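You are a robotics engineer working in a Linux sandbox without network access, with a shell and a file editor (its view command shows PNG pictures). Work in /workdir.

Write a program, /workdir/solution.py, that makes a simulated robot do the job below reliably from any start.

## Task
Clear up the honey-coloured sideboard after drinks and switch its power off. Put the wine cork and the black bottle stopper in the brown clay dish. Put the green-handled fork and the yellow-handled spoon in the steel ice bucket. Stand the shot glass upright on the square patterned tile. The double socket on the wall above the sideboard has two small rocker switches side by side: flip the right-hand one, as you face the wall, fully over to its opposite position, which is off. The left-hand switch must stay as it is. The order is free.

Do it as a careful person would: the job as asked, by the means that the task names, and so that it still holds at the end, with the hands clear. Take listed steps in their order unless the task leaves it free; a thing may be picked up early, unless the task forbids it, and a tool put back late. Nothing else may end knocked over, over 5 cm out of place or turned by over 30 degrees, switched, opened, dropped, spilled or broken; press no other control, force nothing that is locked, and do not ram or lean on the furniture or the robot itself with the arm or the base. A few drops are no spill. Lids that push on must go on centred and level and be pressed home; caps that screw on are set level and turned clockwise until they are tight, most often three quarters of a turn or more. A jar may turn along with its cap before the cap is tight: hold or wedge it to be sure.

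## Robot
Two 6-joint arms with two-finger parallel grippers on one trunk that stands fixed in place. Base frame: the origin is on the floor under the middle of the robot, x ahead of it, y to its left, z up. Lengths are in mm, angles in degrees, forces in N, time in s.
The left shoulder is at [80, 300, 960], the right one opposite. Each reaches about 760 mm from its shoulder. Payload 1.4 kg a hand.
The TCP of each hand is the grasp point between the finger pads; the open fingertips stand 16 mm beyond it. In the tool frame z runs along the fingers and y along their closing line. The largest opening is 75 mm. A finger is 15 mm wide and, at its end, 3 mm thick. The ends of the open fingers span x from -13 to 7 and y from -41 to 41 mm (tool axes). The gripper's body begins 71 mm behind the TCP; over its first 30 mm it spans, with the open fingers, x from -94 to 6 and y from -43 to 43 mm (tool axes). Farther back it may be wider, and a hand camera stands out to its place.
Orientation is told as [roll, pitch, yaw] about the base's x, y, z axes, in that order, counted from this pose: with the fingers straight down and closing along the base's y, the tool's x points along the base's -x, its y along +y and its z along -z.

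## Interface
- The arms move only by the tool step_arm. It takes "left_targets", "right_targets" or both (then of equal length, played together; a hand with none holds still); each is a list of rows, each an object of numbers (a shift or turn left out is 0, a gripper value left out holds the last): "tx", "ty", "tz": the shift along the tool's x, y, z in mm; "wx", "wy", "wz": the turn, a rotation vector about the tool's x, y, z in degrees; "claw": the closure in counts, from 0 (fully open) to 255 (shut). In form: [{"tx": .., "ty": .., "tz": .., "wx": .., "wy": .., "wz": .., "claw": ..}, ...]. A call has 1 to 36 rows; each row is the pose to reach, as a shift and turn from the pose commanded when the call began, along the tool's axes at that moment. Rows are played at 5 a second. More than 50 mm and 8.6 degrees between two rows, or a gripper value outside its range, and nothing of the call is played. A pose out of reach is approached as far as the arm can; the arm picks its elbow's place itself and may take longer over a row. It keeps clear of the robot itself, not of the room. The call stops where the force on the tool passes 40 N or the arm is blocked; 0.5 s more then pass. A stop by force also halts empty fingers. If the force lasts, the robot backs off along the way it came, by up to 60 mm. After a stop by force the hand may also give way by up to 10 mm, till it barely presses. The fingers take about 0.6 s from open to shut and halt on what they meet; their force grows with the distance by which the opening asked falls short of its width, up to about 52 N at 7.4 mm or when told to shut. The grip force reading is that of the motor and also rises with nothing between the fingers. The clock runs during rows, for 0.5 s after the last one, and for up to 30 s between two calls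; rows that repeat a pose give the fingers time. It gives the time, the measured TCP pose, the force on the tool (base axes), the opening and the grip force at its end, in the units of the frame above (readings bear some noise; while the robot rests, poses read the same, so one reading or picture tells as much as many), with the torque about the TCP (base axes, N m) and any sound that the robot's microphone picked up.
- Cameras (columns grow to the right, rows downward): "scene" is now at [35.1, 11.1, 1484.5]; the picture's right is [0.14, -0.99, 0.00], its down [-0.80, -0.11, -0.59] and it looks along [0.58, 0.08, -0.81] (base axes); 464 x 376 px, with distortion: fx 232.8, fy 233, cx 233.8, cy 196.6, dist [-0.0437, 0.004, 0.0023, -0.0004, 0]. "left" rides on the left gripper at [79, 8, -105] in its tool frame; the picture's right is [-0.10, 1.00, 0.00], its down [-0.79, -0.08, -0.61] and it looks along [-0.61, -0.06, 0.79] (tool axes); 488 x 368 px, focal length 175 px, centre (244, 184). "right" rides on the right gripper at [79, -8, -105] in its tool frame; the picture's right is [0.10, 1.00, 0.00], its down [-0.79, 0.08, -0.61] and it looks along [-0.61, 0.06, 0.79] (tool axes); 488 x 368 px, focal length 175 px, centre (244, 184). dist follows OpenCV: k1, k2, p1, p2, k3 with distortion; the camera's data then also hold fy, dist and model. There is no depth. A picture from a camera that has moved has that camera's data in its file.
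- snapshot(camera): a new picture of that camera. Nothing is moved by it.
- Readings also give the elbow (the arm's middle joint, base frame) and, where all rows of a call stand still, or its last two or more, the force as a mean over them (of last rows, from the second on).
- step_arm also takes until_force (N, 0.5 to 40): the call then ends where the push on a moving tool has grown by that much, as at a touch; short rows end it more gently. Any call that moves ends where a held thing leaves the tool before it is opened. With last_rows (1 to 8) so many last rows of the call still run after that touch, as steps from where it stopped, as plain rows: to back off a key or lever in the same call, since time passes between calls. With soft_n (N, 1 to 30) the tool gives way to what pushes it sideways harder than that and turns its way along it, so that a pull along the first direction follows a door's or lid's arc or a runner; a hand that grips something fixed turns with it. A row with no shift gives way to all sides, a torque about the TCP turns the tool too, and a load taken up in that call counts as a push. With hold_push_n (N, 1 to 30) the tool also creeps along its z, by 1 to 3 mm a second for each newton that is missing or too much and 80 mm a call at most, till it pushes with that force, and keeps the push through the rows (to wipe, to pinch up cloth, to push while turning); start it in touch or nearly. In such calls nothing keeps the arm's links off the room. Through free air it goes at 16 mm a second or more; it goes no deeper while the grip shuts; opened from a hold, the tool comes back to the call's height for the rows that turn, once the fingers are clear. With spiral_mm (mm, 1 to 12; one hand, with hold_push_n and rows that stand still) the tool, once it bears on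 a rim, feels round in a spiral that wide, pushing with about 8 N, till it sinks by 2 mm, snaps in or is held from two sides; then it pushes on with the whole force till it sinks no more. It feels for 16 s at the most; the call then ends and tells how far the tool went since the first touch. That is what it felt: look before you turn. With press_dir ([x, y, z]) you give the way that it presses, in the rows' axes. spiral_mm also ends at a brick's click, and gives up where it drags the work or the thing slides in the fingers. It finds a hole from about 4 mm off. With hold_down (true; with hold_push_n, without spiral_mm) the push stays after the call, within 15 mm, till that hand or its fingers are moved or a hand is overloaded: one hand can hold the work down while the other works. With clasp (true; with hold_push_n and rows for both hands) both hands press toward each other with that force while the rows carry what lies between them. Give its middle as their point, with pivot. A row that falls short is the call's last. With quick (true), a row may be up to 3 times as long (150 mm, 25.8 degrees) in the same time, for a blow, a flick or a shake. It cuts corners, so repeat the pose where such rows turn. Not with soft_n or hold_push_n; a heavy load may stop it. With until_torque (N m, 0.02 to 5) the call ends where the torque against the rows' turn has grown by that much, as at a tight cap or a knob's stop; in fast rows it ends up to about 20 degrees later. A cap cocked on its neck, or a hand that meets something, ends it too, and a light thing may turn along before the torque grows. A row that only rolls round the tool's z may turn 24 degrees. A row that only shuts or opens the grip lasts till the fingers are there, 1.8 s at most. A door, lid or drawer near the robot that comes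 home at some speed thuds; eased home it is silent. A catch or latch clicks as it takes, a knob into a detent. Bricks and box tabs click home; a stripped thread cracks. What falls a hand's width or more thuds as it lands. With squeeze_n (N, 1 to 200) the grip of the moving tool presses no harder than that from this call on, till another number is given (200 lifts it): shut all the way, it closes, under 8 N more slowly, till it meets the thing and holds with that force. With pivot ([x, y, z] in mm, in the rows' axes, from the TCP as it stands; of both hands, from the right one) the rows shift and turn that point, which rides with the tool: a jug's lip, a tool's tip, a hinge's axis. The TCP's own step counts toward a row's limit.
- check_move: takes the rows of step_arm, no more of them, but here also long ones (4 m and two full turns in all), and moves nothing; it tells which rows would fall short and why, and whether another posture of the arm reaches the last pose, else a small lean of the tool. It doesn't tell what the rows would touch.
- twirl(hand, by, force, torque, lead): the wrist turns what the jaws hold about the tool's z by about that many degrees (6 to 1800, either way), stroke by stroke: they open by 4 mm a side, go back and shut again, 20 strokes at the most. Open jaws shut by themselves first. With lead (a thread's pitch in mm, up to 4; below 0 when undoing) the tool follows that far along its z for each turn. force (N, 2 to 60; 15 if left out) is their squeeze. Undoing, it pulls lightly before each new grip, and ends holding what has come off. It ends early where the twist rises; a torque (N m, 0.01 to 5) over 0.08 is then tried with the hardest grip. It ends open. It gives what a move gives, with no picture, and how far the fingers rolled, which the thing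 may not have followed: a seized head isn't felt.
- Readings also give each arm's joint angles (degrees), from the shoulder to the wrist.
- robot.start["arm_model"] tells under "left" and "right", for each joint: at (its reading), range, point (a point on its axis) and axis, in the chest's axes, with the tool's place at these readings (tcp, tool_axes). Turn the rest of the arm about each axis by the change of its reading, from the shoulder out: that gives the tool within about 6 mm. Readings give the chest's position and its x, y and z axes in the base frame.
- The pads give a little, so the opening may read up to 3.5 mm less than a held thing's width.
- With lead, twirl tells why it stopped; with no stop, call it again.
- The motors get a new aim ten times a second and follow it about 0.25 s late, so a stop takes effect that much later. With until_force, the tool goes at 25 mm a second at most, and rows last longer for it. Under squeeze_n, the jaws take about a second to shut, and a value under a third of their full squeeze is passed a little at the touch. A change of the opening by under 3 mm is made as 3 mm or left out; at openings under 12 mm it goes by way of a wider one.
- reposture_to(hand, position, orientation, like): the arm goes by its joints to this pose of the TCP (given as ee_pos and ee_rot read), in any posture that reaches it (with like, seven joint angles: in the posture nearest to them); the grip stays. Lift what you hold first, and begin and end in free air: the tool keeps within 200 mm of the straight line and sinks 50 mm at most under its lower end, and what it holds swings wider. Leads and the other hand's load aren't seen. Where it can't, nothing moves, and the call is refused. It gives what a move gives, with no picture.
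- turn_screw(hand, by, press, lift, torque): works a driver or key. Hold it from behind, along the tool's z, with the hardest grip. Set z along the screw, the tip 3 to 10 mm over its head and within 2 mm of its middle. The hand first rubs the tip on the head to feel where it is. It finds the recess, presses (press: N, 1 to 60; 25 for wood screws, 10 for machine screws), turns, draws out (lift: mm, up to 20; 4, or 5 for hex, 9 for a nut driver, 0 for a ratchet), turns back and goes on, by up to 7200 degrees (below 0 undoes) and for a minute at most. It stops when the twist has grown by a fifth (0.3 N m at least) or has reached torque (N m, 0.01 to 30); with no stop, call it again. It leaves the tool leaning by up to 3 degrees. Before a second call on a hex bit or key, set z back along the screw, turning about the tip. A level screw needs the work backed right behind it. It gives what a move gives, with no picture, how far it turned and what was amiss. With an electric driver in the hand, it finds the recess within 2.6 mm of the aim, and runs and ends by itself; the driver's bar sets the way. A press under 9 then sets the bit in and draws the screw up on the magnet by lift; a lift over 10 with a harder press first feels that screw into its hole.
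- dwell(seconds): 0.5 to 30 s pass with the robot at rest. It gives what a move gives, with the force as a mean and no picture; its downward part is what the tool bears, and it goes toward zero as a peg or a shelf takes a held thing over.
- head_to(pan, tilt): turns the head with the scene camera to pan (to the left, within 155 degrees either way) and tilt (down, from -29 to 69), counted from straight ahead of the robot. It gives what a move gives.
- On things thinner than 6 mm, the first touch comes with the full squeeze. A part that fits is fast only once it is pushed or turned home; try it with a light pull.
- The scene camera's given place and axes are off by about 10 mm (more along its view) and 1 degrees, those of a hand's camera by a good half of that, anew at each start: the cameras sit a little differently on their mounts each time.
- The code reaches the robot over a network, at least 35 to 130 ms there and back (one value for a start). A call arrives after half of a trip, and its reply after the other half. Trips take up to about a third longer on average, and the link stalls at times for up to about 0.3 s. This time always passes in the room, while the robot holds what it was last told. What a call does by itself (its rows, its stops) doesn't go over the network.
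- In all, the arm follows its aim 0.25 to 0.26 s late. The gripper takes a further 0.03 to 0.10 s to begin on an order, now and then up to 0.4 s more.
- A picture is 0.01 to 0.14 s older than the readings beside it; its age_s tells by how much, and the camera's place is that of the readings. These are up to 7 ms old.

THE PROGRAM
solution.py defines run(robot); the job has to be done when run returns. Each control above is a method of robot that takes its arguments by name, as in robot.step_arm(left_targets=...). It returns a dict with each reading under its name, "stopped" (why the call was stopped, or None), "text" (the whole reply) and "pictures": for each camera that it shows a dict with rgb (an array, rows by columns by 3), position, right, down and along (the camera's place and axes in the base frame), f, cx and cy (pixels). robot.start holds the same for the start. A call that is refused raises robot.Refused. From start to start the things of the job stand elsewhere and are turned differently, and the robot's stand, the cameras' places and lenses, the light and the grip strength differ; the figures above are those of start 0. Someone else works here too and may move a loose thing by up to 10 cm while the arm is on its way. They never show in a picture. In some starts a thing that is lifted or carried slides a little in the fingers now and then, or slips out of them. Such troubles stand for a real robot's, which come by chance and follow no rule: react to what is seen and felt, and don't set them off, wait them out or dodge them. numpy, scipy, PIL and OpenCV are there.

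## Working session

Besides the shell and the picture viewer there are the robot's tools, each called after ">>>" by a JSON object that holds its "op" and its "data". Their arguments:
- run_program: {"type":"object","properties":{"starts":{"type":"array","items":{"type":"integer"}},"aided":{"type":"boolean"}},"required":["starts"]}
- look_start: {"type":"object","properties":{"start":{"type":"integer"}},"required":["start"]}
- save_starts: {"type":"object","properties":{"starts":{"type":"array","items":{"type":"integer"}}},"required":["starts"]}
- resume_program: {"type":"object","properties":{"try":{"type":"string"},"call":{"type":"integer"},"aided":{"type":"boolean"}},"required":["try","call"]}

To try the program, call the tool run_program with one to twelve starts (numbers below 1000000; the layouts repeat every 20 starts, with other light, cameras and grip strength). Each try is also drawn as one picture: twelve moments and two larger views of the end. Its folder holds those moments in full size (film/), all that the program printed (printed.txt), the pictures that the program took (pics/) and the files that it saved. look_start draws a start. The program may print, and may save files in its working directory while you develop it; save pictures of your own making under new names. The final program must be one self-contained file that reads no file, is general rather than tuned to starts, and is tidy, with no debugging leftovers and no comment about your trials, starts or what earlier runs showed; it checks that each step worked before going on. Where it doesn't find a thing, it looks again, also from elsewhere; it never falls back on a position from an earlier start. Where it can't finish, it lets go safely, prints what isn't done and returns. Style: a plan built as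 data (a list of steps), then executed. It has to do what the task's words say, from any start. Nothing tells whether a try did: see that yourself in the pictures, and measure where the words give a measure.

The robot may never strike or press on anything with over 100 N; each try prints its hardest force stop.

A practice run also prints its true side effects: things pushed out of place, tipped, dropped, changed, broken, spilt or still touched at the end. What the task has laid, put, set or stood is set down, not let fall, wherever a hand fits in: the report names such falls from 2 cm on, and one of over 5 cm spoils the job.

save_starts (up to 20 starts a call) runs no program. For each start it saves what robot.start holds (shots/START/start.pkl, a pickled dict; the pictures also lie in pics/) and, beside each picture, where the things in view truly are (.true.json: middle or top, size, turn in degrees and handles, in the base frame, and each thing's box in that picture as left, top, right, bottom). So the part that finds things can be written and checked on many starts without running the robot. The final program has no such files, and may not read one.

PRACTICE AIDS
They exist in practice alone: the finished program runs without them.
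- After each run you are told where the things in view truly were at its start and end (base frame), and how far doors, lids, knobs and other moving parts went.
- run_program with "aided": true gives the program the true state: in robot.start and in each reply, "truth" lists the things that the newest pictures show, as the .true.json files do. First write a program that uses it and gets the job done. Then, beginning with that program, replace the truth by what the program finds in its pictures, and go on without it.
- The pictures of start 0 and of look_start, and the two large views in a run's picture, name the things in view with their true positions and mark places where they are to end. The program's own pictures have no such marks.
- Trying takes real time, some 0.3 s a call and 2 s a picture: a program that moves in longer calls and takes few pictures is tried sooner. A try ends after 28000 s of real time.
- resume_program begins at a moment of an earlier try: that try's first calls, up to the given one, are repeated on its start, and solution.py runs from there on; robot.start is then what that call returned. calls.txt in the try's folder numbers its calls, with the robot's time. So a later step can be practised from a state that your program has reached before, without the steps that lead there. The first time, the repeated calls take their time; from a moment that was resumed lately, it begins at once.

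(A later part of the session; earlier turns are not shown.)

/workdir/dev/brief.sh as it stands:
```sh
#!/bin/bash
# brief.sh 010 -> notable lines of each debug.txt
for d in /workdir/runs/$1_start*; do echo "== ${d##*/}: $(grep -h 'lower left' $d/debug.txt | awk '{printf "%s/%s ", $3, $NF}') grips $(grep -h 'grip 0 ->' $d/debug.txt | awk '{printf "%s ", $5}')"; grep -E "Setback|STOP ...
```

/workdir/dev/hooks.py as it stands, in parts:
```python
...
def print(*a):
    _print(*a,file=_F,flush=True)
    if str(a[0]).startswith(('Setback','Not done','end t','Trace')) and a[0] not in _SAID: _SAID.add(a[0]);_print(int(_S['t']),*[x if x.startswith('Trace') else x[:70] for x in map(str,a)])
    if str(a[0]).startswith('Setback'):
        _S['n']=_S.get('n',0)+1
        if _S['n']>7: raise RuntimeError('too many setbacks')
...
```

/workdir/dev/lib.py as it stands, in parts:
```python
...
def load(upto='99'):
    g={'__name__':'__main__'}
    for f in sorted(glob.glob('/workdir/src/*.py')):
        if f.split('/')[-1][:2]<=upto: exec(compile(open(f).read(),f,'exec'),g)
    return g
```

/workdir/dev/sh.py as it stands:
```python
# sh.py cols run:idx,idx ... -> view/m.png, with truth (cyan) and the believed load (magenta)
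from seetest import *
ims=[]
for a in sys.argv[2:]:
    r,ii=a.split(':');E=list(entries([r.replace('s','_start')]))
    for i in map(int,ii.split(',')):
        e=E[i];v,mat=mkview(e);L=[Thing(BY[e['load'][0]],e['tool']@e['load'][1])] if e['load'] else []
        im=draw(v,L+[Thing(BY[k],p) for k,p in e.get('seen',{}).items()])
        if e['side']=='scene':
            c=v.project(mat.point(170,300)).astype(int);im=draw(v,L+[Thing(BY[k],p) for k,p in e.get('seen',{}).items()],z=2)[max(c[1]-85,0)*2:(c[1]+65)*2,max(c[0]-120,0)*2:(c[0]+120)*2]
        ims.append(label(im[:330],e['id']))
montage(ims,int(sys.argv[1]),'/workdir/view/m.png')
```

>>> {"op": "run_program", "data": {"starts": [142,145,147,149,151,152,153,154,155,156,157,159], "aided": true}}

```text
start 142: the program ran to its end; ended at 264 s after 127 calls; force stops 0; side effects: ice bucket tipped; ice bucket was pushed out of place; picture: runs/017_start142/film.png
truly, at the start (base frame, mm): wine cork middle [500.0, -314.0, 774.0], turned 0.0 degrees; clay cazuela middle [640.0, -274.0, 780.0], turned 0.0 degrees; bottle stopper middle [526.0, -215.0, 783.0], turned -168.0 degrees; tapas fork middle [431.0, -112.0, 767.0], turned -82.0 degrees; ice bucket middle [627.0, -58.0, 822.0], turned -71.0 degrees; coffee spoon middle [462.0, -2.0, 767.0], turned -9.0 degrees; shot glass middle [476.0, 67.0, 791.0], turned -177.0 degrees; tile coaster middle [532.0, 203.0, 767.0], turned 92.0 degrees; third socket switch middle [779.0, -235.0, 1067.0], turned to -7.0 degrees (shut -7.0, open 7.0); green table protector middle [526.0, 261.0, 761.0], turned 0.0 degrees; citronella candle middle [428.0, 531.0, 816.0], turned 0.0 degrees; ceramic globe lantern middle [575.0, 491.0, 868.0],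 turned 0.0 degrees; red painted cup middle [645.0, 386.0, 813.0], turned 0.0 degrees; bar drawer middle [508.0, 330.0, 623.0], slid to 0.0 (shut 0.0, open 291.0); copper wine rack middle [555.0, 678.0, 945.0], turned 18.0 degrees
truly, at the end (base frame, mm): wine cork middle [500.0, -314.0, 774.0], turned 0.0 degrees; clay cazuela middle [644.0, -292.0, 780.0], turned -6.0 degrees; bottle stopper middle [532.0, -258.0, 783.0], turned -162.0 degrees; tapas fork middle [490.0, -144.0, 769.0], turned -77.0 degrees; ice bucket middle [578.0, -186.0, 813.0], turned -84.0 degrees; coffee spoon middle [462.0, -2.0, 767.0], turned -9.0 degrees; shot glass middle [476.0, 67.0, 791.0], turned -177.0 degrees; tile coaster middle [532.0, 203.0, 767.0], turned 93.0 degrees; fourth socket switch middle [779.0, -265.0, 1067.0], turned to 7.0 degrees (shut -7.0, open 7.0); third socket switch middle [779.0, -235.0, 1067.0], turned to -7.0 degrees (shut -7.0, open 7.0); citronella candle middle [428.0, 531.0, 816.0], turned 0.0 degrees; ceramic globe lantern middle [575.0, 491.0, 868.0], turned 0.0 degrees; copper wine rack middle [555.0, 678.0, 945.0], turned 18.0 degrees; reserva wine bottle middle [532.0, 671.0, 1039.0], turned 19.0 degrees; crianza wine bottle middle [532.0, 671.0, 949.0], turned 21.0 degrees
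truly, parts that move: third socket switch turns from -7 (shut) to 7 (open) degrees: -7 at the start, -7 to -7 on the way, -7 at the end; bar drawer slides from 0 (shut) to 291 (open) mm: 0 at the start, 0 to 0 on the way, 0 at the end; fourth socket switch turns from -7 (shut) to 7 (open) degrees: 7 at the start, 7 to 7 on the way, 7 at the end; picnic drawer slides from 0 (shut) to 291 (open) mm: 0 at the start, 0 to 0 on the way, 0 at the end; picnic cupboard bolt slides from 0 (shut) to 24 (open) mm: 0 at the start, 0 to 0 on the way, 0 at the end
120 Setback: the ice bucket is not where it was
260 Setback: no way to take the bottle stopper
260 Traceback 55, in succeeds
    action(*arguments)
    ~~~~~~^^^^^^^^^^^^
  File "
260 end t 260.5 cpu 43

start 145: the program ran to its end; ended at 415 s after 224 calls; force stops 0; side effects: none; picture: runs/017_start145/film.png
truly, at the start (base frame, mm): wine cork middle [517.0, -139.0, 774.0], turned 122.0 degrees; clay cazuela middle [640.0, -130.0, 780.0], turned 0.0 degrees; bottle stopper middle [523.0, -62.0, 783.0], turned 54.0 degrees; tapas fork middle [460.0, 10.0, 767.0], turned 90.0 degrees; ice bucket middle [583.0, 89.0, 822.0], turned -88.0 degrees; coffee spoon middle [480.0, 100.0, 767.0], turned 90.0 degrees; shot glass middle [494.0, 289.0, 791.0], turned 118.0 degrees; tile coaster middle [632.0, 271.0, 767.0], turned -68.0 degrees; fourth socket switch middle [829.0, -265.0, 1067.0], turned to 7.0 degrees (shut -7.0, open 7.0); third socket switch middle [829.0, -235.0, 1067.0], turned to -7.0 degrees (shut -7.0, open 7.0); green table protector middle [526.0, 405.0, 761.0], turned 0.0 degrees; bar drawer middle [558.0, 330.0, 623.0], slid to 0.0 (shut 0.0, open 291.0); red painted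 cup middle [645.0, 530.0, 813.0], turned 0.0 degrees; ceramic globe lantern middle [575.0, 635.0, 868.0], turned 0.0 degrees; picnic drawer middle [558.0, -80.0, 623.0], slid to 0.0 (shut 0.0, open 291.0)
truly, at the end (base frame, mm): wine cork middle [642.0, -105.0, 780.0], turned -121.0 degrees; clay cazuela middle [641.0, -130.0, 780.0], turned 0.0 degrees; bottle stopper middle [644.0, -156.0, 789.0], turned 38.0 degrees; tapas fork middle [600.0, 102.0, 829.0], turned 180.0 degrees; ice bucket middle [583.0, 89.0, 822.0], turned -87.0 degrees; coffee spoon middle [589.0, 86.0, 819.0], turned 177.0 degrees; shot glass middle [629.0, 270.0, 799.0], turned 117.0 degrees; tile coaster middle [632.0, 271.0, 767.0], turned -68.0 degrees; fourth socket switch middle [829.0, -265.0, 1067.0], turned to -7.0 degrees (shut -7.0, open 7.0); third socket switch middle [829.0, -235.0, 1067.0], turned to -7.0 degrees (shut -7.0, open 7.0); citronella candle middle [428.0, 675.0, 816.0], turned 0.0 degrees
truly, parts that move: fourth socket switch turns from -7 (shut) to 7 (open) degrees: 7 at the start, -7 to 7 on the way, -7 at the end; third socket switch turns from -7 (shut) to 7 (open) degrees: -7 at the start, -7 to -7 on the way, -7 at the end; bar drawer slides from 0 (shut) to 291 (open) mm: 0 at the start, 0 to 0 on the way, 0 at the end; picnic drawer slides from 0 (shut) to 291 (open) mm: 0 at the start, 0 to 0 on the way, 0 at the end; picnic cupboard bolt slides from 0 (shut) to 24 (open) mm: 0 at the start, 0 to 0 on the way, 0 at the end; bar cupboard bolt slides from 0 (shut) to 24 (open) mm: 0 at the start, 0 to 0 on the way, 0 at the end
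414 end t 414.6 cpu 50

start 147: the program ran to its end; ended at 395 s after 223 calls; force stops 0; side effects: none; picture: runs/017_start147/film.png
truly, at the start (base frame, mm): wine cork middle [361.0, 229.0, 774.0], turned 170.0 degrees; clay cazuela middle [574.0, 274.0, 780.0], turned -98.0 degrees; bottle stopper middle [419.0, 208.0, 783.0], turned -168.0 degrees; tapas fork middle [365.0, 342.0, 767.0], turned -111.0 degrees; ice bucket middle [570.0, 432.0, 822.0], turned 0.0 degrees; coffee spoon middle [430.0, 462.0, 767.0], turned 90.0 degrees; shot glass middle [359.0, 512.0, 791.0], turned -36.0 degrees; tile coaster middle [545.0, 566.0, 767.0], turned -64.0 degrees; third socket switch middle [729.0, 65.0, 1067.0], turned to -7.0 degrees (shut -7.0, open 7.0); picnic drawer middle [458.0, 220.0, 623.0], slid to 0.0 (shut 0.0, open 291.0); bar drawer middle [458.0, 630.0, 623.0], slid to 0.0 (shut 0.0, open 291.0)
truly, at the end (base frame, mm): wine cork middle [572.0, 299.0, 780.0], turned 179.0 degrees; clay cazuela middle [574.0, 274.0, 780.0], turned -98.0 degrees; bottle stopper middle [573.0, 249.0, 789.0], turned -167.0 degrees; tapas fork middle [583.0, 427.0, 827.0], turned -168.0 degrees; ice bucket middle [570.0, 432.0, 822.0], turned 0.0 degrees; coffee spoon middle [584.0, 450.0, 826.0], turned 179.0 degrees; shot glass middle [545.0, 566.0, 799.0], turned -66.0 degrees; tile coaster middle [545.0, 566.0, 767.0], turned -64.0 degrees; fourth socket switch middle [729.0, 35.0, 1067.0], turned to -7.0 degrees (shut -7.0, open 7.0); third socket switch middle [729.0, 65.0, 1067.0], turned to -7.0 degrees (shut -7.0, open 7.0)
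truly, parts that move: third socket switch turns from -7 (shut) to 7 (open) degrees: -7 at the start, -7 to -7 on the way, -7 at the end; picnic drawer slides from 0 (shut) to 291 (open) mm: 0 at the start, 0 to 0 on the way, 0 at the end; bar drawer slides from 0 (shut) to 291 (open) mm: 0 at the start, 0 to 0 on the way, 0 at the end; fourth socket switch turns from -7 (shut) to 7 (open) degrees: 7 at the start, -7 to 7 on the way, -7 at the end; picnic cupboard bolt slides from 0 (shut) to 24 (open) mm: 0 at the start, 0 to 0 on the way, 0 at the end; bar cupboard bolt slides from 0 (shut) to 24 (open) mm: 0 at the start, 0 to 0 on the way, 0 at the end
394 end t 394.6 cpu 51

start 149: the program ran to its end; ended at 481 s after 252 calls; force stops 0; side effects: none; picture: runs/017_start149/film.png
truly, at the start (base frame, mm): wine cork middle [500.0, -220.0, 774.0], turned 0.0 degrees; clay cazuela middle [640.0, -180.0, 780.0], turned 0.0 degrees; bottle stopper middle [500.0, -130.0, 783.0], turned 0.0 degrees; tapas fork middle [460.0, -40.0, 767.0], turned 90.0 degrees; ice bucket middle [620.0, 20.0, 822.0], turned 0.0 degrees; coffee spoon middle [480.0, 50.0, 767.0], turned 90.0 degrees; shot glass middle [480.0, 140.0, 791.0], turned 0.0 degrees; tile coaster middle [600.0, 190.0, 767.0], turned 0.0 degrees; green table protector middle [526.0, 355.0, 761.0], turned 0.0 degrees; bar drawer middle [508.0, 280.0, 623.0], slid to 0.0 (shut 0.0, open 291.0); red painted cup middle [645.0, 480.0, 813.0], turned 0.0 degrees; picnic drawer middle [508.0, -130.0, 623.0], slid to 0.0 (shut 0.0, open 291.0); citronella candle middle [428.0, 625.0, 816.0], turned 0.0 degrees; ceramic globe lantern middle [575.0, 585.0, 868.0], turned 0.0 degrees
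truly, at the end (base frame, mm): wine cork middle [640.0, -156.0, 780.0], turned 58.0 degrees; clay cazuela middle [641.0, -180.0, 780.0], turned 0.0 degrees; bottle stopper middle [639.0, -204.0, 789.0], turned -5.0 degrees; tapas fork middle [628.0, 24.0, 825.0], turned 164.0 degrees; ice bucket middle [620.0, 20.0, 822.0], turned 0.0 degrees; coffee spoon middle [632.0, 1.0, 826.0], turned 173.0 degrees; shot glass middle [600.0, 192.0, 799.0], turned 13.0 degrees; tile coaster middle [600.0, 190.0, 767.0], turned 0.0 degrees; third socket switch middle [779.0, -285.0, 1067.0], turned to -7.0 degrees (shut -7.0, open 7.0); citronella candle middle [428.0, 625.0, 816.0], turned 0.0 degrees
truly, parts that move: bar drawer slides from 0 (shut) to 291 (open) mm: 0 at the start, 0 to 0 on the way, 0 at the end; picnic drawer slides from 0 (shut) to 291 (open) mm: 0 at the start, 0 to 0 on the way, 0 at the end; third socket switch turns from -7 (shut) to 7 (open) degrees: -7 at the start, -7 to -7 on the way, -7 at the end; fourth socket switch turns from -7 (shut) to 7 (open) degrees: 7 at the start, -7 to 7 on the way, -7 at the end; picnic cupboard bolt slides from 0 (shut) to 24 (open) mm: 0 at the start, 0 to 0 on the way, 0 at the end; bar cupboard bolt slides from 0 (shut) to 24 (open) mm: 0 at the start, 0 to 0 on the way, 0 at the end
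480 end t 480.8 cpu 63

start 151: the program ran to its end; ended at 417 s after 223 calls; force stops 0; side effects: none; picture: runs/017_start151/film.png
truly, at the start (base frame, mm): wine cork middle [518.0, -170.0, 774.0], turned -57.0 degrees; clay cazuela middle [622.0, -167.0, 780.0], turned -92.0 degrees; bottle stopper middle [461.0, -142.0, 783.0], turned -126.0 degrees; tapas fork middle [409.0, -36.0, 767.0], turned 67.0 degrees; ice bucket middle [631.0, 62.0, 822.0], turned -174.0 degrees; coffee spoon middle [480.0, 49.0, 767.0], turned 90.0 degrees; shot glass middle [421.0, 257.0, 791.0], turned 70.0 degrees; tile coaster middle [534.0, 261.0, 767.0], turned 26.0 degrees; fourth socket switch middle [779.0, -215.0, 1067.0], turned to 7.0 degrees (shut -7.0, open 7.0); third socket switch middle [779.0, -185.0, 1067.0], turned to -7.0 degrees (shut -7.0, open 7.0); green table protector middle [526.0, 354.0, 761.0], turned 0.0 degrees; bar drawer middle [508.0, 380.0, 623.0], slid to 0.0 (shut 0.0, open 291.0); red painted cup middle [645.0, 479.0, 813.0], turned 0.0 degrees; citronella candle middle [428.0, 624.0, 816.0], turned 0.0 degrees; ceramic globe lantern middle [575.0, 584.0, 868.0], turned 0.0 degrees; picnic drawer middle [508.0, -30.0, 623.0], slid to 0.0 (shut 0.0, open 291.0)
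truly, at the end (base frame, mm): wine cork middle [618.0, -140.0, 780.0], turned 15.0 degrees; clay cazuela middle [622.0, -167.0, 780.0], turned -91.0 degrees; bottle stopper middle [621.0, -195.0, 789.0], turned -142.0 degrees; tapas fork middle [643.0, 57.0, 828.0], turned 166.0 degrees; ice bucket middle [631.0, 62.0, 822.0], turned -174.0 degrees; coffee spoon middle [635.0, 73.0, 824.0], turned -176.0 degrees; shot glass middle [529.0, 262.0, 799.0], turned 69.0 degrees; tile coaster middle [534.0, 261.0, 767.0], turned 26.0 degrees; fourth socket switch middle [779.0, -215.0, 1067.0], turned to -7.0 degrees (shut -7.0, open 7.0); third socket switch middle [779.0, -185.0, 1067.0], turned to -7.0 degrees (shut -7.0, open 7.0); citronella candle middle [428.0, 624.0, 816.0], turned 0.0 degrees; ceramic globe lantern middle [575.0, 584.0, 868.0], turned 0.0 degrees
truly, parts that move: fourth socket switch turns from -7 (shut) to 7 (open) degrees: 7 at the start, -7 to 7 on the way, -7 at the end; third socket switch turns from -7 (shut) to 7 (open) degrees: -7 at the start, -7 to -7 on the way, -7 at the end; bar drawer slides from 0 (shut) to 291 (open) mm: 0 at the start, 0 to 0 on the way, 0 at the end; picnic drawer slides from 0 (shut) to 291 (open) mm: 0 at the start, 0 to 0 on the way, 0 at the end; picnic cupboard bolt slides from 0 (shut) to 24 (open) mm: 0 at the start, 0 to 0 on the way, 0 at the end; bar cupboard bolt slides from 0 (shut) to 24 (open) mm: 0 at the start, 0 to 0 on the way, 0 at the end
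417 end t 417.1 cpu 57

start 152: the program ran to its end; ended at 455 s after 230 calls; force stops 0; side effects: none; picture: runs/017_start152/film.png
truly, at the start (base frame, mm): wine cork middle [431.0, -185.0, 774.0], turned -17.0 degrees; clay cazuela middle [590.0, -180.0, 780.0], turned 0.0 degrees; bottle stopper middle [365.0, -213.0, 783.0], turned -23.0 degrees; tapas fork middle [373.0, -82.0, 767.0], turned -77.0 degrees; ice bucket middle [570.0, 1.0, 822.0], turned -111.0 degrees; coffee spoon middle [447.0, 10.0, 767.0], turned 93.0 degrees; shot glass middle [564.0, 165.0, 791.0], turned -59.0 degrees; tile coaster middle [454.0, 243.0, 767.0], turned 168.0 degrees; third socket switch middle [729.0, -235.0, 1067.0], turned to -7.0 degrees (shut -7.0, open 7.0); green table protector middle [476.0, 355.0, 761.0], turned 0.0 degrees; bar drawer middle [458.0, 330.0, 623.0], slid to 0.0 (shut 0.0, open 291.0); red painted cup middle [595.0, 480.0, 813.0], turned 0.0 degrees; ceramic globe lantern middle [525.0, 585.0, 868.0], turned 0.0 degrees; citronella candle middle [378.0, 625.0, 816.0], turned 0.0 degrees; picnic drawer middle [458.0, -80.0, 623.0], slid to 0.0 (shut 0.0, open 291.0)
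truly, at the end (base frame, mm): wine cork middle [590.0, -207.0, 780.0], turned 61.0 degrees; clay cazuela middle [590.0, -180.0, 780.0], turned 0.0 degrees; bottle stopper middle [588.0, -156.0, 789.0], turned -22.0 degrees; tapas fork middle [576.0, 0.0, 824.0], turned -166.0 degrees; ice bucket middle [570.0, 1.0, 822.0], turned -111.0 degrees; coffee spoon middle [567.0, 8.0, 828.0], turned 139.0 degrees; shot glass middle [450.0, 244.0, 799.0], turned -59.0 degrees; tile coaster middle [454.0, 243.0, 767.0], turned 168.0 degrees; third socket switch middle [729.0, -235.0, 1067.0], turned to -7.0 degrees (shut -7.0, open 7.0); citronella candle middle [378.0, 625.0, 816.0], turned 0.0 degrees; ceramic globe lantern middle [525.0, 585.0, 868.0], turned 0.0 degrees; copper wine rack middle [505.0, 772.0, 945.0], turned 18.0 degrees
truly, parts that move: third socket switch turns from -7 (shut) to 7 (open) degrees: -7 at the start, -7 to -7 on the way, -7 at the end; bar drawer slides from 0 (shut) to 291 (open) mm: 0 at the start, 0 to 0 on the way, 0 at the end; picnic drawer slides from 0 (shut) to 291 (open) mm: 0 at the start, 0 to 0 on the way, 0 at the end; fourth socket switch turns from -7 (shut) to 7 (open) degrees: 7 at the start, -7 to 7 on the way, -7 at the end; picnic cupboard bolt slides from 0 (shut) to 24 (open) mm: 0 at the start, 0 to 0 on the way, 0 at the end
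455 end t 455.3 cpu 57

start 153: the program ran to its end; ended at 433 s after 225 calls; force stops 0; side effects: none; picture: runs/017_start153/film.png
truly, at the start (base frame, mm): wine cork middle [450.0, -168.0, 774.0], turned 0.0 degrees; clay cazuela middle [587.0, -125.0, 780.0], turned -3.0 degrees; bottle stopper middle [475.0, -56.0, 783.0], turned -36.0 degrees; tapas fork middle [365.0, -52.0, 767.0], turned -108.0 degrees; ice bucket middle [552.0, 87.0, 822.0], turned 9.0 degrees; coffee spoon middle [430.0, 102.0, 767.0], turned 90.0 degrees; shot glass middle [408.0, 226.0, 791.0], turned -29.0 degrees; tile coaster middle [571.0, 249.0, 767.0], turned -140.0 degrees; fourth socket switch middle [729.0, -165.0, 1067.0], turned to 7.0 degrees (shut -7.0, open 7.0); third socket switch middle [729.0, -135.0, 1067.0], turned to -7.0 degrees (shut -7.0, open 7.0); green table protector middle [476.0, 407.0, 761.0], turned 0.0 degrees; bar drawer middle [458.0, 430.0, 623.0], slid to 0.0 (shut 0.0, open 291.0); red painted cup middle [595.0, 532.0, 813.0], turned 0.0 degrees; ceramic globe lantern middle [525.0, 637.0, 868.0], turned 0.0 degrees; picnic drawer middle [458.0, 20.0, 623.0], slid to 0.0 (shut 0.0, open 291.0)
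truly, at the end (base frame, mm): wine cork middle [586.0, -152.0, 780.0], turned 59.0 degrees; clay cazuela middle [587.0, -125.0, 780.0], turned -3.0 degrees; bottle stopper middle [586.0, -100.0, 789.0], turned -36.0 degrees; tapas fork middle [554.0, 95.0, 824.0], turned -147.0 degrees; ice bucket middle [552.0, 87.0, 822.0], turned 9.0 degrees; coffee spoon middle [577.0, 76.0, 829.0], turned -165.0 degrees; shot glass middle [571.0, 250.0, 799.0], turned 1.0 degrees; tile coaster middle [571.0, 249.0, 767.0], turned -140.0 degrees; fourth socket switch middle [729.0, -165.0, 1067.0], turned to -7.0 degrees (shut -7.0, open 7.0); third socket switch middle [729.0, -135.0, 1067.0], turned to -7.0 degrees (shut -7.0, open 7.0); citronella candle middle [378.0, 677.0, 816.0], turned 0.0 degrees; ceramic globe lantern middle [525.0, 637.0, 868.0], turned 0.0 degrees; green table protector middle [476.0, 407.0, 761.0], turned 0.0 degrees
truly, parts that move: fourth socket switch turns from -7 (shut) to 7 (open) degrees: 7 at the start, -7 to 7 on the way, -7 at the end; third socket switch turns from -7 (shut) to 7 (open) degrees: -7 at the start, -7 to -7 on the way, -7 at the end; bar drawer slides from 0 (shut) to 291 (open) mm: 0 at the start, 0 to 0 on the way, 0 at the end; picnic drawer slides from 0 (shut) to 291 (open) mm: 0 at the start, 0 to 0 on the way, 0 at the end; picnic cupboard bolt slides from 0 (shut) to 24 (open) mm: 0 at the start, 0 to 0 on the way, 0 at the end; bar cupboard bolt slides from 0 (shut) to 24 (open) mm: 0 at the start, 0 to 0 on the way, 0 at the end
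432 end t 432.7 cpu 57

start 154: the program ran to its end; ended at 427 s after 220 calls; force stops 0; side effects: none; picture: runs/017_start154/film.png
truly, at the start (base frame, mm): wine cork middle [500.0, -220.0, 774.0], turned 0.0 degrees; clay cazuela middle [640.0, -180.0, 780.0], turned 0.0 degrees; bottle stopper middle [500.0, -130.0, 783.0], turned 0.0 degrees; tapas fork middle [460.0, -40.0, 767.0], turned 90.0 degrees; ice bucket middle [620.0, 20.0, 822.0], turned 0.0 degrees; coffee spoon middle [480.0, 50.0, 767.0], turned 90.0 degrees; shot glass middle [480.0, 140.0, 791.0], turned 0.0 degrees; tile coaster middle [600.0, 190.0, 767.0], turned 0.0 degrees; fourth socket switch middle [779.0, -315.0, 1067.0], turned to 7.0 degrees (shut -7.0, open 7.0); third socket switch middle [779.0, -285.0, 1067.0], turned to -7.0 degrees (shut -7.0, open 7.0); green table protector middle [526.0, 355.0, 761.0], turned 0.0 degrees; bar drawer middle [508.0, 280.0, 623.0], slid to 0.0 (shut 0.0, open 291.0); red painted cup middle [645.0, 480.0, 813.0], turned 0.0 degrees; picnic drawer middle [508.0, -130.0, 623.0], slid to 0.0 (shut 0.0, open 291.0); citronella candle middle [428.0, 625.0, 816.0], turned 0.0 degrees; ceramic globe lantern middle [575.0, 585.0, 868.0], turned 0.0 degrees
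truly, at the end (base frame, mm): wine cork middle [638.0, -206.0, 780.0], turned 14.0 degrees; clay cazuela middle [640.0, -180.0, 780.0], turned 0.0 degrees; bottle stopper middle [641.0, -153.0, 789.0], turned -27.0 degrees; tapas fork middle [638.0, 6.0, 831.0], turned 160.0 degrees; ice bucket middle [620.0, 20.0, 822.0], turned 0.0 degrees; coffee spoon middle [632.0, 25.0, 821.0], turned 157.0 degrees; shot glass middle [599.0, 192.0, 799.0], turned 15.0 degrees; tile coaster middle [600.0, 190.0, 767.0], turned 0.0 degrees; fourth socket switch middle [779.0, -315.0, 1067.0], turned to -7.0 degrees (shut -7.0, open 7.0); third socket switch middle [779.0, -285.0, 1067.0], turned to -7.0 degrees (shut -7.0, open 7.0); citronella candle middle [428.0, 625.0, 816.0], turned 0.0 degrees; ceramic globe lantern middle [575.0, 585.0, 868.0], turned 0.0 degrees
truly, parts that move: fourth socket switch turns from -7 (shut) to 7 (open) degrees: 7 at the start, -7 to 7 on the way, -7 at the end; third socket switch turns from -7 (shut) to 7 (open) degrees: -7 at the start, -7 to -7 on the way, -7 at the end; bar drawer slides from 0 (shut) to 291 (open) mm: 0 at the start, 0 to 0 on the way, 0 at the end; picnic drawer slides from 0 (shut) to 291 (open) mm: 0 at the start, 0 to 0 on the way, 0 at the end; picnic cupboard bolt slides from 0 (shut) to 24 (open) mm: 0 at the start, 0 to 0 on the way, 0 at the end; bar cupboard bolt slides from 0 (shut) to 24 (open) mm: 0 at the start, 0 to 0 on the way, 0 at the end
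426 end t 426.4 cpu 51

start 155: the program ran to its end; ended at 446 s after 227 calls; force stops 0; side effects: none; picture: runs/017_start155/film.png
truly, at the start (base frame, mm): wine cork middle [450.0, -324.0, 774.0], turned 0.0 degrees; clay cazuela middle [590.0, -284.0, 780.0], turned 0.0 degrees; bottle stopper middle [463.0, -202.0, 783.0], turned 45.0 degrees; tapas fork middle [422.0, -77.0, 767.0], turned -80.0 degrees; ice bucket middle [553.0, -98.0, 822.0], turned 4.0 degrees; coffee spoon middle [370.0, -143.0, 767.0], turned 88.0 degrees; shot glass middle [499.0, 17.0, 791.0], turned 14.0 degrees; tile coaster middle [465.0, 134.0, 767.0], turned -15.0 degrees; fourth socket switch middle [729.0, -265.0, 1067.0], turned to 7.0 degrees (shut -7.0, open 7.0); third socket switch middle [729.0, -235.0, 1067.0], turned to -7.0 degrees (shut -7.0, open 7.0); green table protector middle [476.0, 251.0, 761.0], turned 0.0 degrees; ceramic globe lantern middle [525.0, 481.0, 868.0], turned 0.0 degrees; red painted cup middle [595.0, 376.0, 813.0], turned 0.0 degrees; citronella candle middle [378.0, 521.0, 816.0], turned 0.0 degrees; bar drawer middle [458.0, 330.0, 623.0], slid to 0.0 (shut 0.0, open 291.0); picnic drawer middle [458.0, -80.0, 623.0], slid to 0.0 (shut 0.0, open 291.0)
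truly, at the end (base frame, mm): wine cork middle [591.0, -310.0, 780.0], turned 59.0 degrees; clay cazuela middle [589.0, -283.0, 780.0], turned 0.0 degrees; bottle stopper middle [589.0, -257.0, 789.0], turned 31.0 degrees; tapas fork middle [557.0, -93.0, 824.0], turned -157.0 degrees; ice bucket middle [553.0, -98.0, 822.0], turned 4.0 degrees; coffee spoon middle [581.0, -104.0, 828.0], turned -147.0 degrees; shot glass middle [464.0, 134.0, 799.0], turned 58.0 degrees; tile coaster middle [465.0, 134.0, 767.0], turned -15.0 degrees; fourth socket switch middle [729.0, -265.0, 1067.0], turned to -7.0 degrees (shut -7.0, open 7.0); third socket switch middle [729.0, -235.0, 1067.0], turned to -7.0 degrees (shut -7.0, open 7.0); citronella candle middle [378.0, 521.0, 816.0], turned 0.0 degrees; copper wine rack middle [505.0, 668.0, 945.0], turned 18.0 degrees; ceramic globe lantern middle [525.0, 481.0, 868.0], turned 0.0 degrees; garnacha wine bottle middle [482.0, 661.0, 859.0], turned 21.0 degrees
truly, parts that move: fourth socket switch turns from -7 (shut) to 7 (open) degrees: 7 at the start, -7 to 7 on the way, -7 at the end; third socket switch turns from -7 (shut) to 7 (open) degrees: -7 at the start, -7 to -7 on the way, -7 at the end; bar drawer slides from 0 (shut) to 291 (open) mm: 0 at the start, 0 to 0 on the way, 0 at the end; picnic drawer slides from 0 (shut) to 291 (open) mm: 0 at the start, 0 to 0 on the way, 0 at the end
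445 end t 445.7 cpu 59

start 156: the program ran to its end; ended at 415 s after 226 calls; force stops 0; side effects: none; picture: runs/017_start156/film.png
truly, at the start (base frame, mm): wine cork middle [513.0, -175.0, 774.0], turned 123.0 degrees; clay cazuela middle [640.0, -236.0, 780.0], turned 0.0 degrees; bottle stopper middle [424.0, -250.0, 783.0], turned -64.0 degrees; tapas fork middle [460.0, -96.0, 767.0], turned 90.0 degrees; ice bucket middle [605.0, -45.0, 822.0], turned -118.0 degrees; coffee spoon middle [480.0, -6.0, 767.0], turned 90.0 degrees; shot glass middle [470.0, 110.0, 791.0], turned 74.0 degrees; tile coaster middle [512.0, 207.0, 767.0], turned 102.0 degrees; fourth socket switch middle [779.0, -315.0, 1067.0], turned to 7.0 degrees (shut -7.0, open 7.0); third socket switch middle [779.0, -285.0, 1067.0], turned to -7.0 degrees (shut -7.0, open 7.0); green table protector middle [526.0, 299.0, 761.0], turned 0.0 degrees; citronella candle middle [428.0, 569.0, 816.0], turned 0.0 degrees; bar drawer middle [508.0, 280.0, 623.0], slid to 0.0 (shut 0.0, open 291.0); red painted cup middle [645.0, 424.0, 813.0], turned 0.0 degrees; ceramic globe lantern middle [575.0, 529.0, 868.0], turned 0.0 degrees; picnic drawer middle [508.0, -130.0, 623.0], slid to 0.0 (shut 0.0, open 291.0)
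truly, at the end (base frame, mm): wine cork middle [639.0, -264.0, 780.0], turned -166.0 degrees; clay cazuela middle [640.0, -236.0, 780.0], turned 0.0 degrees; bottle stopper middle [638.0, -212.0, 789.0], turned -59.0 degrees; tapas fork middle [610.0, -40.0, 825.0], turned -162.0 degrees; ice bucket middle [605.0, -45.0, 822.0], turned -118.0 degrees; coffee spoon middle [641.0, -49.0, 831.0], turned -153.0 degrees; shot glass middle [510.0, 207.0, 799.0], turned 90.0 degrees; tile coaster middle [512.0, 207.0, 767.0], turned 102.0 degrees; fourth socket switch middle [779.0, -315.0, 1067.0], turned to -7.0 degrees (shut -7.0, open 7.0); third socket switch middle [779.0, -285.0, 1067.0], turned to -7.0 degrees (shut -7.0, open 7.0); citronella candle middle [428.0, 569.0, 816.0], turned 0.0 degrees; ceramic globe lantern middle [575.0, 529.0, 868.0], turned 0.0 degrees
truly, parts that move: fourth socket switch turns from -7 (shut) to 7 (open) degrees: 7 at the start, -7 to 7 on the way, -7 at the end; third socket switch turns from -7 (shut) to 7 (open) degrees: -7 at the start, -7 to -7 on the way, -7 at the end; bar drawer slides from 0 (shut) to 291 (open) mm: 0 at the start, 0 to 0 on the way, 0 at the end; picnic drawer slides from 0 (shut) to 291 (open) mm: 0 at the start, 0 to 0 on the way, 0 at the end; picnic cupboard bolt slides from 0 (shut) to 24 (open) mm: 0 at the start, 0 to 0 on the way, 0 at the end; bar cupboard bolt slides from 0 (shut) to 24 (open) mm: 0 at the start, 0 to 0 on the way, 0 at the end
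414 end t 414.9 cpu 62

start 157: the program ran to its end; ended at 475 s after 250 calls; force stops 0; side effects: none; picture: runs/017_start157/film.png
truly, at the start (base frame, mm): wine cork middle [482.0, -54.0, 774.0], turned -127.0 degrees; clay cazuela middle [590.0, -75.0, 780.0], turned 0.0 degrees; bottle stopper middle [384.0, -112.0, 783.0], turned 141.0 degrees; tapas fork middle [396.0, 111.0, 767.0], turned -111.0 degrees; ice bucket middle [567.0, 92.0, 822.0], turned -95.0 degrees; coffee spoon middle [463.0, 120.0, 767.0], turned -86.0 degrees; shot glass middle [430.0, 245.0, 791.0], turned 0.0 degrees; tile coaster middle [550.0, 295.0, 767.0], turned 0.0 degrees; green table protector middle [476.0, 460.0, 761.0], turned 0.0 degrees; bar drawer middle [458.0, 230.0, 623.0], slid to 0.0 (shut 0.0, open 291.0); picnic drawer middle [458.0, -180.0, 623.0], slid to 0.0 (shut 0.0, open 291.0); red painted cup middle [595.0, 585.0, 813.0], turned 0.0 degrees; ceramic globe lantern middle [525.0, 690.0, 868.0], turned 0.0 degrees; cutlery drawer middle [458.0, 640.0, 623.0], slid to 0.0 (shut 0.0, open 291.0)
truly, at the end (base frame, mm): wine cork middle [589.0, -104.0, 780.0], turned -135.0 degrees; clay cazuela middle [590.0, -75.0, 780.0], turned 0.0 degrees; bottle stopper middle [587.0, -51.0, 789.0], turned 141.0 degrees; tapas fork middle [602.0, 86.0, 835.0], turned 170.0 degrees; ice bucket middle [567.0, 92.0, 822.0], turned -95.0 degrees; coffee spoon middle [578.0, 81.0, 824.0], turned 157.0 degrees; shot glass middle [549.0, 296.0, 799.0], turned 16.0 degrees; tile coaster middle [550.0, 295.0, 767.0], turned 0.0 degrees; fourth socket switch middle [729.0, -365.0, 1067.0], turned to -7.0 degrees (shut -7.0, open 7.0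); third socket switch middle [729.0, -335.0, 1067.0], turned to -7.0 degrees (shut -7.0, open 7.0); citronella candle middle [378.0, 730.0, 816.0], turned 0.0 degrees; green table protector middle [476.0, 460.0, 761.0], turned 0.0 degrees; ceramic globe lantern middle [525.0, 690.0, 868.0], turned 0.0 degrees
truly, parts that move: bar drawer slides from 0 (shut) to 291 (open) mm: 0 at the start, 0 to 0 on the way, 0 at the end; picnic drawer slides from 0 (shut) to 291 (open) mm: 0 at the start, 0 to 0 on the way, 0 at the end; cutlery drawer slides from 0 (shut) to 291 (open) mm: 0 at the start, 0 to 0 on the way, 0 at the end; fourth socket switch turns from -7 (shut) to 7 (open) degrees: 7 at the start, -7 to 7 on the way, -7 at the end; third socket switch turns from -7 (shut) to 7 (open) degrees: -7 at the start, -7 to -7 on the way, -7 at the end; bar cupboard bolt slides from 0 (shut) to 24 (open) mm: 0 at the start, 0 to 0 on the way, 0 at the end; picnic cupboard bolt slides from 0 (shut) to 24 (open) mm: 0 at the start, 0 to 0 on the way, 0 at the end
474 end t 474.7 cpu 62

start 159: the program ran to its end; ended at 446 s after 227 calls; force stops 0; side effects: none; picture: runs/017_start159/film.png
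truly, at the start (base frame, mm): wine cork middle [524.0, -160.0, 774.0], turned -151.0 degrees; clay cazuela middle [655.0, -130.0, 780.0], turned 0.0 degrees; bottle stopper middle [514.0, 2.0, 783.0], turned -2.0 degrees; tapas fork middle [464.0, -75.0, 767.0], turned 83.0 degrees; ice bucket middle [642.0, 56.0, 822.0], turned 64.0 degrees; coffee spoon middle [495.0, 100.0, 767.0], turned 90.0 degrees; shot glass middle [502.0, 250.0, 791.0], turned 172.0 degrees; tile coaster middle [598.0, 228.0, 767.0], turned -107.0 degrees; green table protector middle [541.0, 405.0, 761.0], turned 0.0 degrees; bar drawer middle [558.0, 330.0, 623.0], slid to 0.0 (shut 0.0, open 291.0); red painted cup middle [660.0, 530.0, 813.0], turned 0.0 degrees; picnic drawer middle [558.0, -80.0, 623.0], slid to 0.0 (shut 0.0, open 291.0); ceramic globe lantern middle [590.0, 635.0, 868.0], turned 0.0 degrees
truly, at the end (base frame, mm): wine cork middle [654.0, -159.0, 780.0], turned -135.0 degrees; clay cazuela middle [656.0, -129.0, 780.0], turned 1.0 degrees; bottle stopper middle [654.0, -106.0, 789.0], turned -17.0 degrees; tapas fork middle [661.0, 82.0, 833.0], turned -70.0 degrees; ice bucket middle [642.0, 56.0, 822.0], turned 64.0 degrees; coffee spoon middle [647.0, 54.0, 819.0], turned 155.0 degrees; shot glass middle [595.0, 228.0, 799.0], turned 172.0 degrees; tile coaster middle [598.0, 228.0, 767.0], turned -107.0 degrees; fourth socket switch middle [829.0, -265.0, 1067.0], turned to -7.0 degrees (shut -7.0, open 7.0); third socket switch middle [829.0, -235.0, 1067.0], turned to -7.0 degrees (shut -7.0, open 7.0); citronella candle middle [443.0, 675.0, 816.0], turned 0.0 degrees
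truly, parts that move: bar drawer slides from 0 (shut) to 291 (open) mm: 0 at the start, 0 to 0 on the way, 0 at the end; picnic drawer slides from 0 (shut) to 291 (open) mm: 0 at the start, 0 to 0 on the way, 0 at the end; fourth socket switch turns from -7 (shut) to 7 (open) degrees: 7 at the start, -7 to 7 on the way, -7 at the end; third socket switch turns from -7 (shut) to 7 (open) degrees: -7 at the start, -7 to -7 on the way, -7 at the end; picnic cupboard bolt slides from 0 (shut) to 24 (open) mm: 0 at the start, 0 to 0 on the way, 0 at the end; bar cupboard bolt slides from 0 (shut) to 24 (open) mm: 0 at the start, 0 to 0 on the way, 0 at the end
445 end t 445.4 cpu 55
```

```bash
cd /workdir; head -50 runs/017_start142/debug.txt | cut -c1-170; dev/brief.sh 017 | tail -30
```

```text
12 survey
  12 #3 scene dish 0,-1 | cket 0,-2 | tile 3,-3 | pper 0,-0 | fork 1,-1 | poon 2,-2 | cork 1,-3 | lass 1,-3  in:
43 cal left 40 tips True [ 3.3 -1.4 -2.  13.4 12.1 -1.5 -2.7  1.2 -0.2] res [0.3 0.9 1.5]
43 survey
  49 #12 scene dish 0,-1 | cket 1,-2 | tile 3,-3 | pper 0,-0 | fork 1,-1 | poon 2,-2 | cork 1,-3 | lass 1,-3  in:
79 cal right 36 tips True [ -1.3   2.1  -0.6 -11.4   2.7   1.4  -2.9  -0.8   0.3] res [0.3 1.  1.6]
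79 survey
  85 #21 scene dish 0,-1 | cket 0,-2 | tile 2,-3 | pper 0,-0 | fork 1,-1 | poon 2,-2 | cork 1,-3 | lass 1,-3  in:
85 lookout [621.5 -57.5 881. ]
  97 #22 right cket -1,2 | poon -0,1  in:
97 take fork right [ 425.3 -109.5  767.5]
  102 #23 right fork -0,1 | poon -1,0  in:
  106 #24 right fork -0,-0  in:
  110 grip 0 -> 13.2 32.4 at [415.3 -56.8 779.2] tilt 0.0
112 set_down fork ice bucket
  117 #25 scene cket -1,-4  in:
117 lookout [635.5 -55.  881. ]
  120 #26 right  MISSING ice bucket in:
  120 #27 scene  MISSING ice bucket in:
Setback: the ice bucket is not where it was
120 set_down fork mat
  lower left 6.8 [-2.2 -3.8  7.8] open 13.2
  140 grip 26 -> 26.2 0.1 at [477.1 -68.8 784.8] tilt 1.0
142 lookout [ 505.7 -110.8  767.5]
  145 #28 right fork -0,-2  in:
145 survey
  152 #29 scene tile 3,-4 | pper -86,968 | fork 1,-1 | poon 2,-2 | cork 1,-3 | lass 1,-3 MISSING clay dish ice bucket in:
152 lookout [635.5 -55.  881. ]
  163 #30 left  MISSING ice bucket in:
  163 #31 scene  MISSING ice bucket in:
Setback: the ice bucket is not where it was
166 survey
  173 #32 scene tile 3,-4 | pper -86,968 | fork 1,-2 | poon 2,-2 | cork 1,-3 | lass 1,-3 MISSING clay dish ice bucket in:
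173 lookout [635.5 -55.  881. ]
  183 #33 left  MISSING ice bucket in:
  183 #34 scene  MISSING ice bucket in:
Setback: the ice bucket is not where it was
186 survey
  193 #35 scene tile 3,-4 | pper -86,968 | fork 1,-1 | poon 2,-2 | cork 1,-3 | lass 1,-3 MISSING clay dish ice bucket in:
193 lookout [635.5 -55.  881. ]
  204 #36 left  MISSING ice bucket in:
  204 #37 scene  MISSING ice bucket in:
Setback: the ice bucket is not where it was
207 survey
  214 #38 scene tile 3,-4 | pper -86,968 | fork 1,-1 | poon 2,-2 | cork 1,-3 | lass 1,-3 MISSING clay dish ice bucket in:
214 lookout [635.5 -55.  881. ]
  226 #39 right  MISSING ice bucket in:
  226 #40 scene  MISSING ice bucket in:
Setback: the ice bucket is not where it was
  228 grip 44 -> 44.0 0.2 at [ 601.8  -54.5 1031.4] tilt 40.0
120 set_down fork mat
  152 #29 scene MISSING clay dish ice bucket in:
  163 #30 left  MISSING ice bucket in:
  163 #31 scene  MISSING ice bucket in:
Setback: the ice bucket is not where it was
== 017_start145: -3.5/13.1 3.8/13.2 1.7/11.2 2.7/20.0 1.0/38.5  grips 13.3 13.4 11.2 20.0 38.5 
  120 #25 scene  MISSING ice bucket in:
  181 #30 scene  MISSING ice bucket in: fork
== 017_start147: 3.2/13.2 4.8/13.0 0.9/11.1 2.2/20.0 1.3/37.9  grips 13.2 13.2 11.3 20.0 37.9 
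  116 #25 scene  MISSING ice bucket in:
== 017_start149: 2.2/12.9 3.1/13.3 0.7/13.3 1.2/11.5 4.1/20.0 1.2/38.5  grips 12.9 13.3 13.3 11.5 20.0 38.9 
119 set_down fork mat
  171 #29 scene  MISSING ice bucket in:
  244 #34 scene  MISSING ice bucket in: fork
== 017_start151: 4.1/13.1 -0.5/13.1 1.1/11.8 -0.7/19.9 0.9/37.4  grips 13.1 13.1 11.8 19.9 37.4 
  123 #25 scene  MISSING ice bucket in:
  196 #30 scene  MISSING ice bucket in: fork
== 017_start152: 2.8/13.2 -0.9/13.2 -0.0/11.7 1.9/20.1 -0.6/40.5  grips 13.2 13.2 11.7 20.1 40.5 
  140 #25 scene  MISSING ice bucket in:
== 017_start153: 3.6/13.3 2.3/13.3 0.3/12.1 1.8/19.9 0.4/41.0  grips 13.3 13.3 12.1 19.9 41.0 
  206 #30 scene  MISSING ice bucket in: fork
== 017_start154: -1.0/13.2 0.5/13.2 1.8/11.2 1.9/20.0 0.9/38.8  grips 13.4 13.2 11.2 20.0 38.8 
  130 #25 scene  MISSING ice bucket in:
  202 #30 scene  MISSING ice bucket in: fork
== 017_start155: 3.1/13.2 3.8/13.2 1.1/11.3 1.3/20.0 1.7/38.6  grips 13.2 13.2 11.3 20.0 38.6 
== 017_start156: 2.6/13.0 7.2/13.0 0.3/11.7 3.5/20.0 1.8/38.2  grips 13.0 13.0 11.7 20.0 38.2 
== 017_start157: 11.7/13.0 2.1/13.2 -2.9/13.2 -1.0/11.6 -0.0/20.0 0.6/38.6  grips 13.5 13.2 13.2 11.6 20.0 38.6 
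  127 #25 scene  MISSING ice bucket in:
183 set_down spoon mat
== 017_start159: 3.0/13.2 0.9/13.2 1.4/12.0 3.1/19.9 1.0/40.0  grips 13.2 13.2 12.0 19.9 40.0 
```

```bash
cd /workdir/dev; export OMP_NUM_THREADS=1 OPENBLAS_NUM_THREADS=1; python3 - <<'E'
import pickle,numpy as np
np.set_printoptions(precision=1,suppress=True,linewidth=200)
L=pickle.load(open('/workdir/runs/017_start142/log.pkl','rb'))
for i in range(21,30):
    e=L[i];t=e['truth'].get('ice bucket');f=e['truth']['tapas fork']
    print(i,e['t'],e['side'],'ice bucket' in e['shown'],t['centre'],t['yaw'],t['tilt'],'fork',f['centre'],f['yaw'],f['tilt'],f['foot_top_z'],'tool',None if e['tool'] is None else (e['tool'][:3,3],e['tool'][:3,2].round(2),e['tool'][:3,0].round(2)))
print(L[25]['mat'][:2,3])
M=pickle.load(open('/workdir/runs/017_start142/moves.pkl','rb'))
for m in M:
    if 108<m['t']<122: print(m['t'],m['j0'],m['j1'],len(m['aims']),m['force'],m['tool'][:3,3])
E
python3 sh.py 2 017s142:22,24,25,26
```

```text
21 85.0 scene True [627.0, -58.0, 822.0] -71.0 0 fork [431.0, -112.0, 767.0] -82.0 0 [763.0, 772.0] tool None
22 96.9 right True [627.0, -58.0, 822.0] -71.0 0 fork [431.0, -112.0, 767.0] -82.0 0 [763.0, 772.0] tool (array([605.7, -26.5, 955.7]), array([ 0.6,  0.2, -0.8]), array([ 0.4, -0.9,  0. ]))
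23 102.1 right True [627.0, -58.0, 822.0] -71.0 0 fork [431.0, -112.0, 767.0] -82.0 0 [763.0, 772.0] tool (array([417.3, -57. , 846.6]), array([-0., -0., -1.]), array([ 0.1, -1. ,  0. ]))
24 106.2 right True [627.0, -58.0, 822.0] -71.0 0 fork [431.0, -112.0, 767.0] -82.0 0 [763.0, 772.0] tool (array([417.2, -56.4, 808.3]), array([-0., -0., -1.]), array([ 0.1, -1. ,  0. ]))
25 116.9 scene True [642.0, -53.0, 822.0] -73.0 0 fork [637.0, -39.0, 958.0] -150.0 78 [889.0, 1027.0] tool (array([ 628.4,  -38.6, 1017. ]), array([ 0.8,  0.5, -0.4]), array([-0.3, -0.2, -0.9]))
26 120.1 right True [628.0, -94.0, 830.0] -32.0 13 fork [649.0, -103.0, 921.0] -89.0 60 [866.0, 975.0] tool (array([631.6, -64.7, 966. ]), array([ 0.7,  0.3, -0.6]), array([-0.1, -0.8, -0.6]))
27 120.1 scene True [628.0, -94.0, 830.0] -32.0 13 fork [649.0, -103.0, 921.0] -89.0 60 [866.0, 975.0] tool (array([631.6, -64.7, 966. ]), array([ 0.7,  0.3, -0.6]), array([-0.1, -0.8, -0.6]))
28 144.8 right True [575.0, -145.0, 813.0] -89.0 83 fork [509.0, -119.0, 779.0] -60.0 9 [763.0, 794.0] tool (array([514.7, -75.9, 843.3]), array([ 0.3,  0.1, -0.9]), array([ 0.4, -0.9, -0. ]))
29 152.5 scene True [578.0, -186.0, 813.0] -84.0 84 fork [490.0, -144.0, 769.0] -77.0 8 [762.0, 775.0] tool None
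[ 344.2 -329.7]
110.0 [ 39.   51.8  62.   67.   -1.4 -59.4] [ 38.9  48.8  59.9  72.6  -1.4 -59.5] 6 [ 0.3 -0.8 -2.8] [413.3 -58.7 810.9]
111.8 [ 38.9  48.8  59.9  72.6  -1.4 -59.5] [23.1 37.2 56.5 20.2  5.4 -1.9] 21 [-4.1 -1.2 -0.1] [ 628.4  -38.6 1017. ]
116.9 [23.1 37.2 56.5 20.2  5.4 -1.9] [ 25.5  44.5  46.9  37.7  -2.6 -43.4] 12 [-6.6 -3.   0.1] [631.4 -64.8 966. ]
120.1 [ 25.5  44.5  46.9  37.7  -2.6 -43.4] [ 34.6  56.   44.6  81.5  -1.2 -85.7] 18 [-6.5 -3.5  2.6] [471.5 -65.3 819.5]
```

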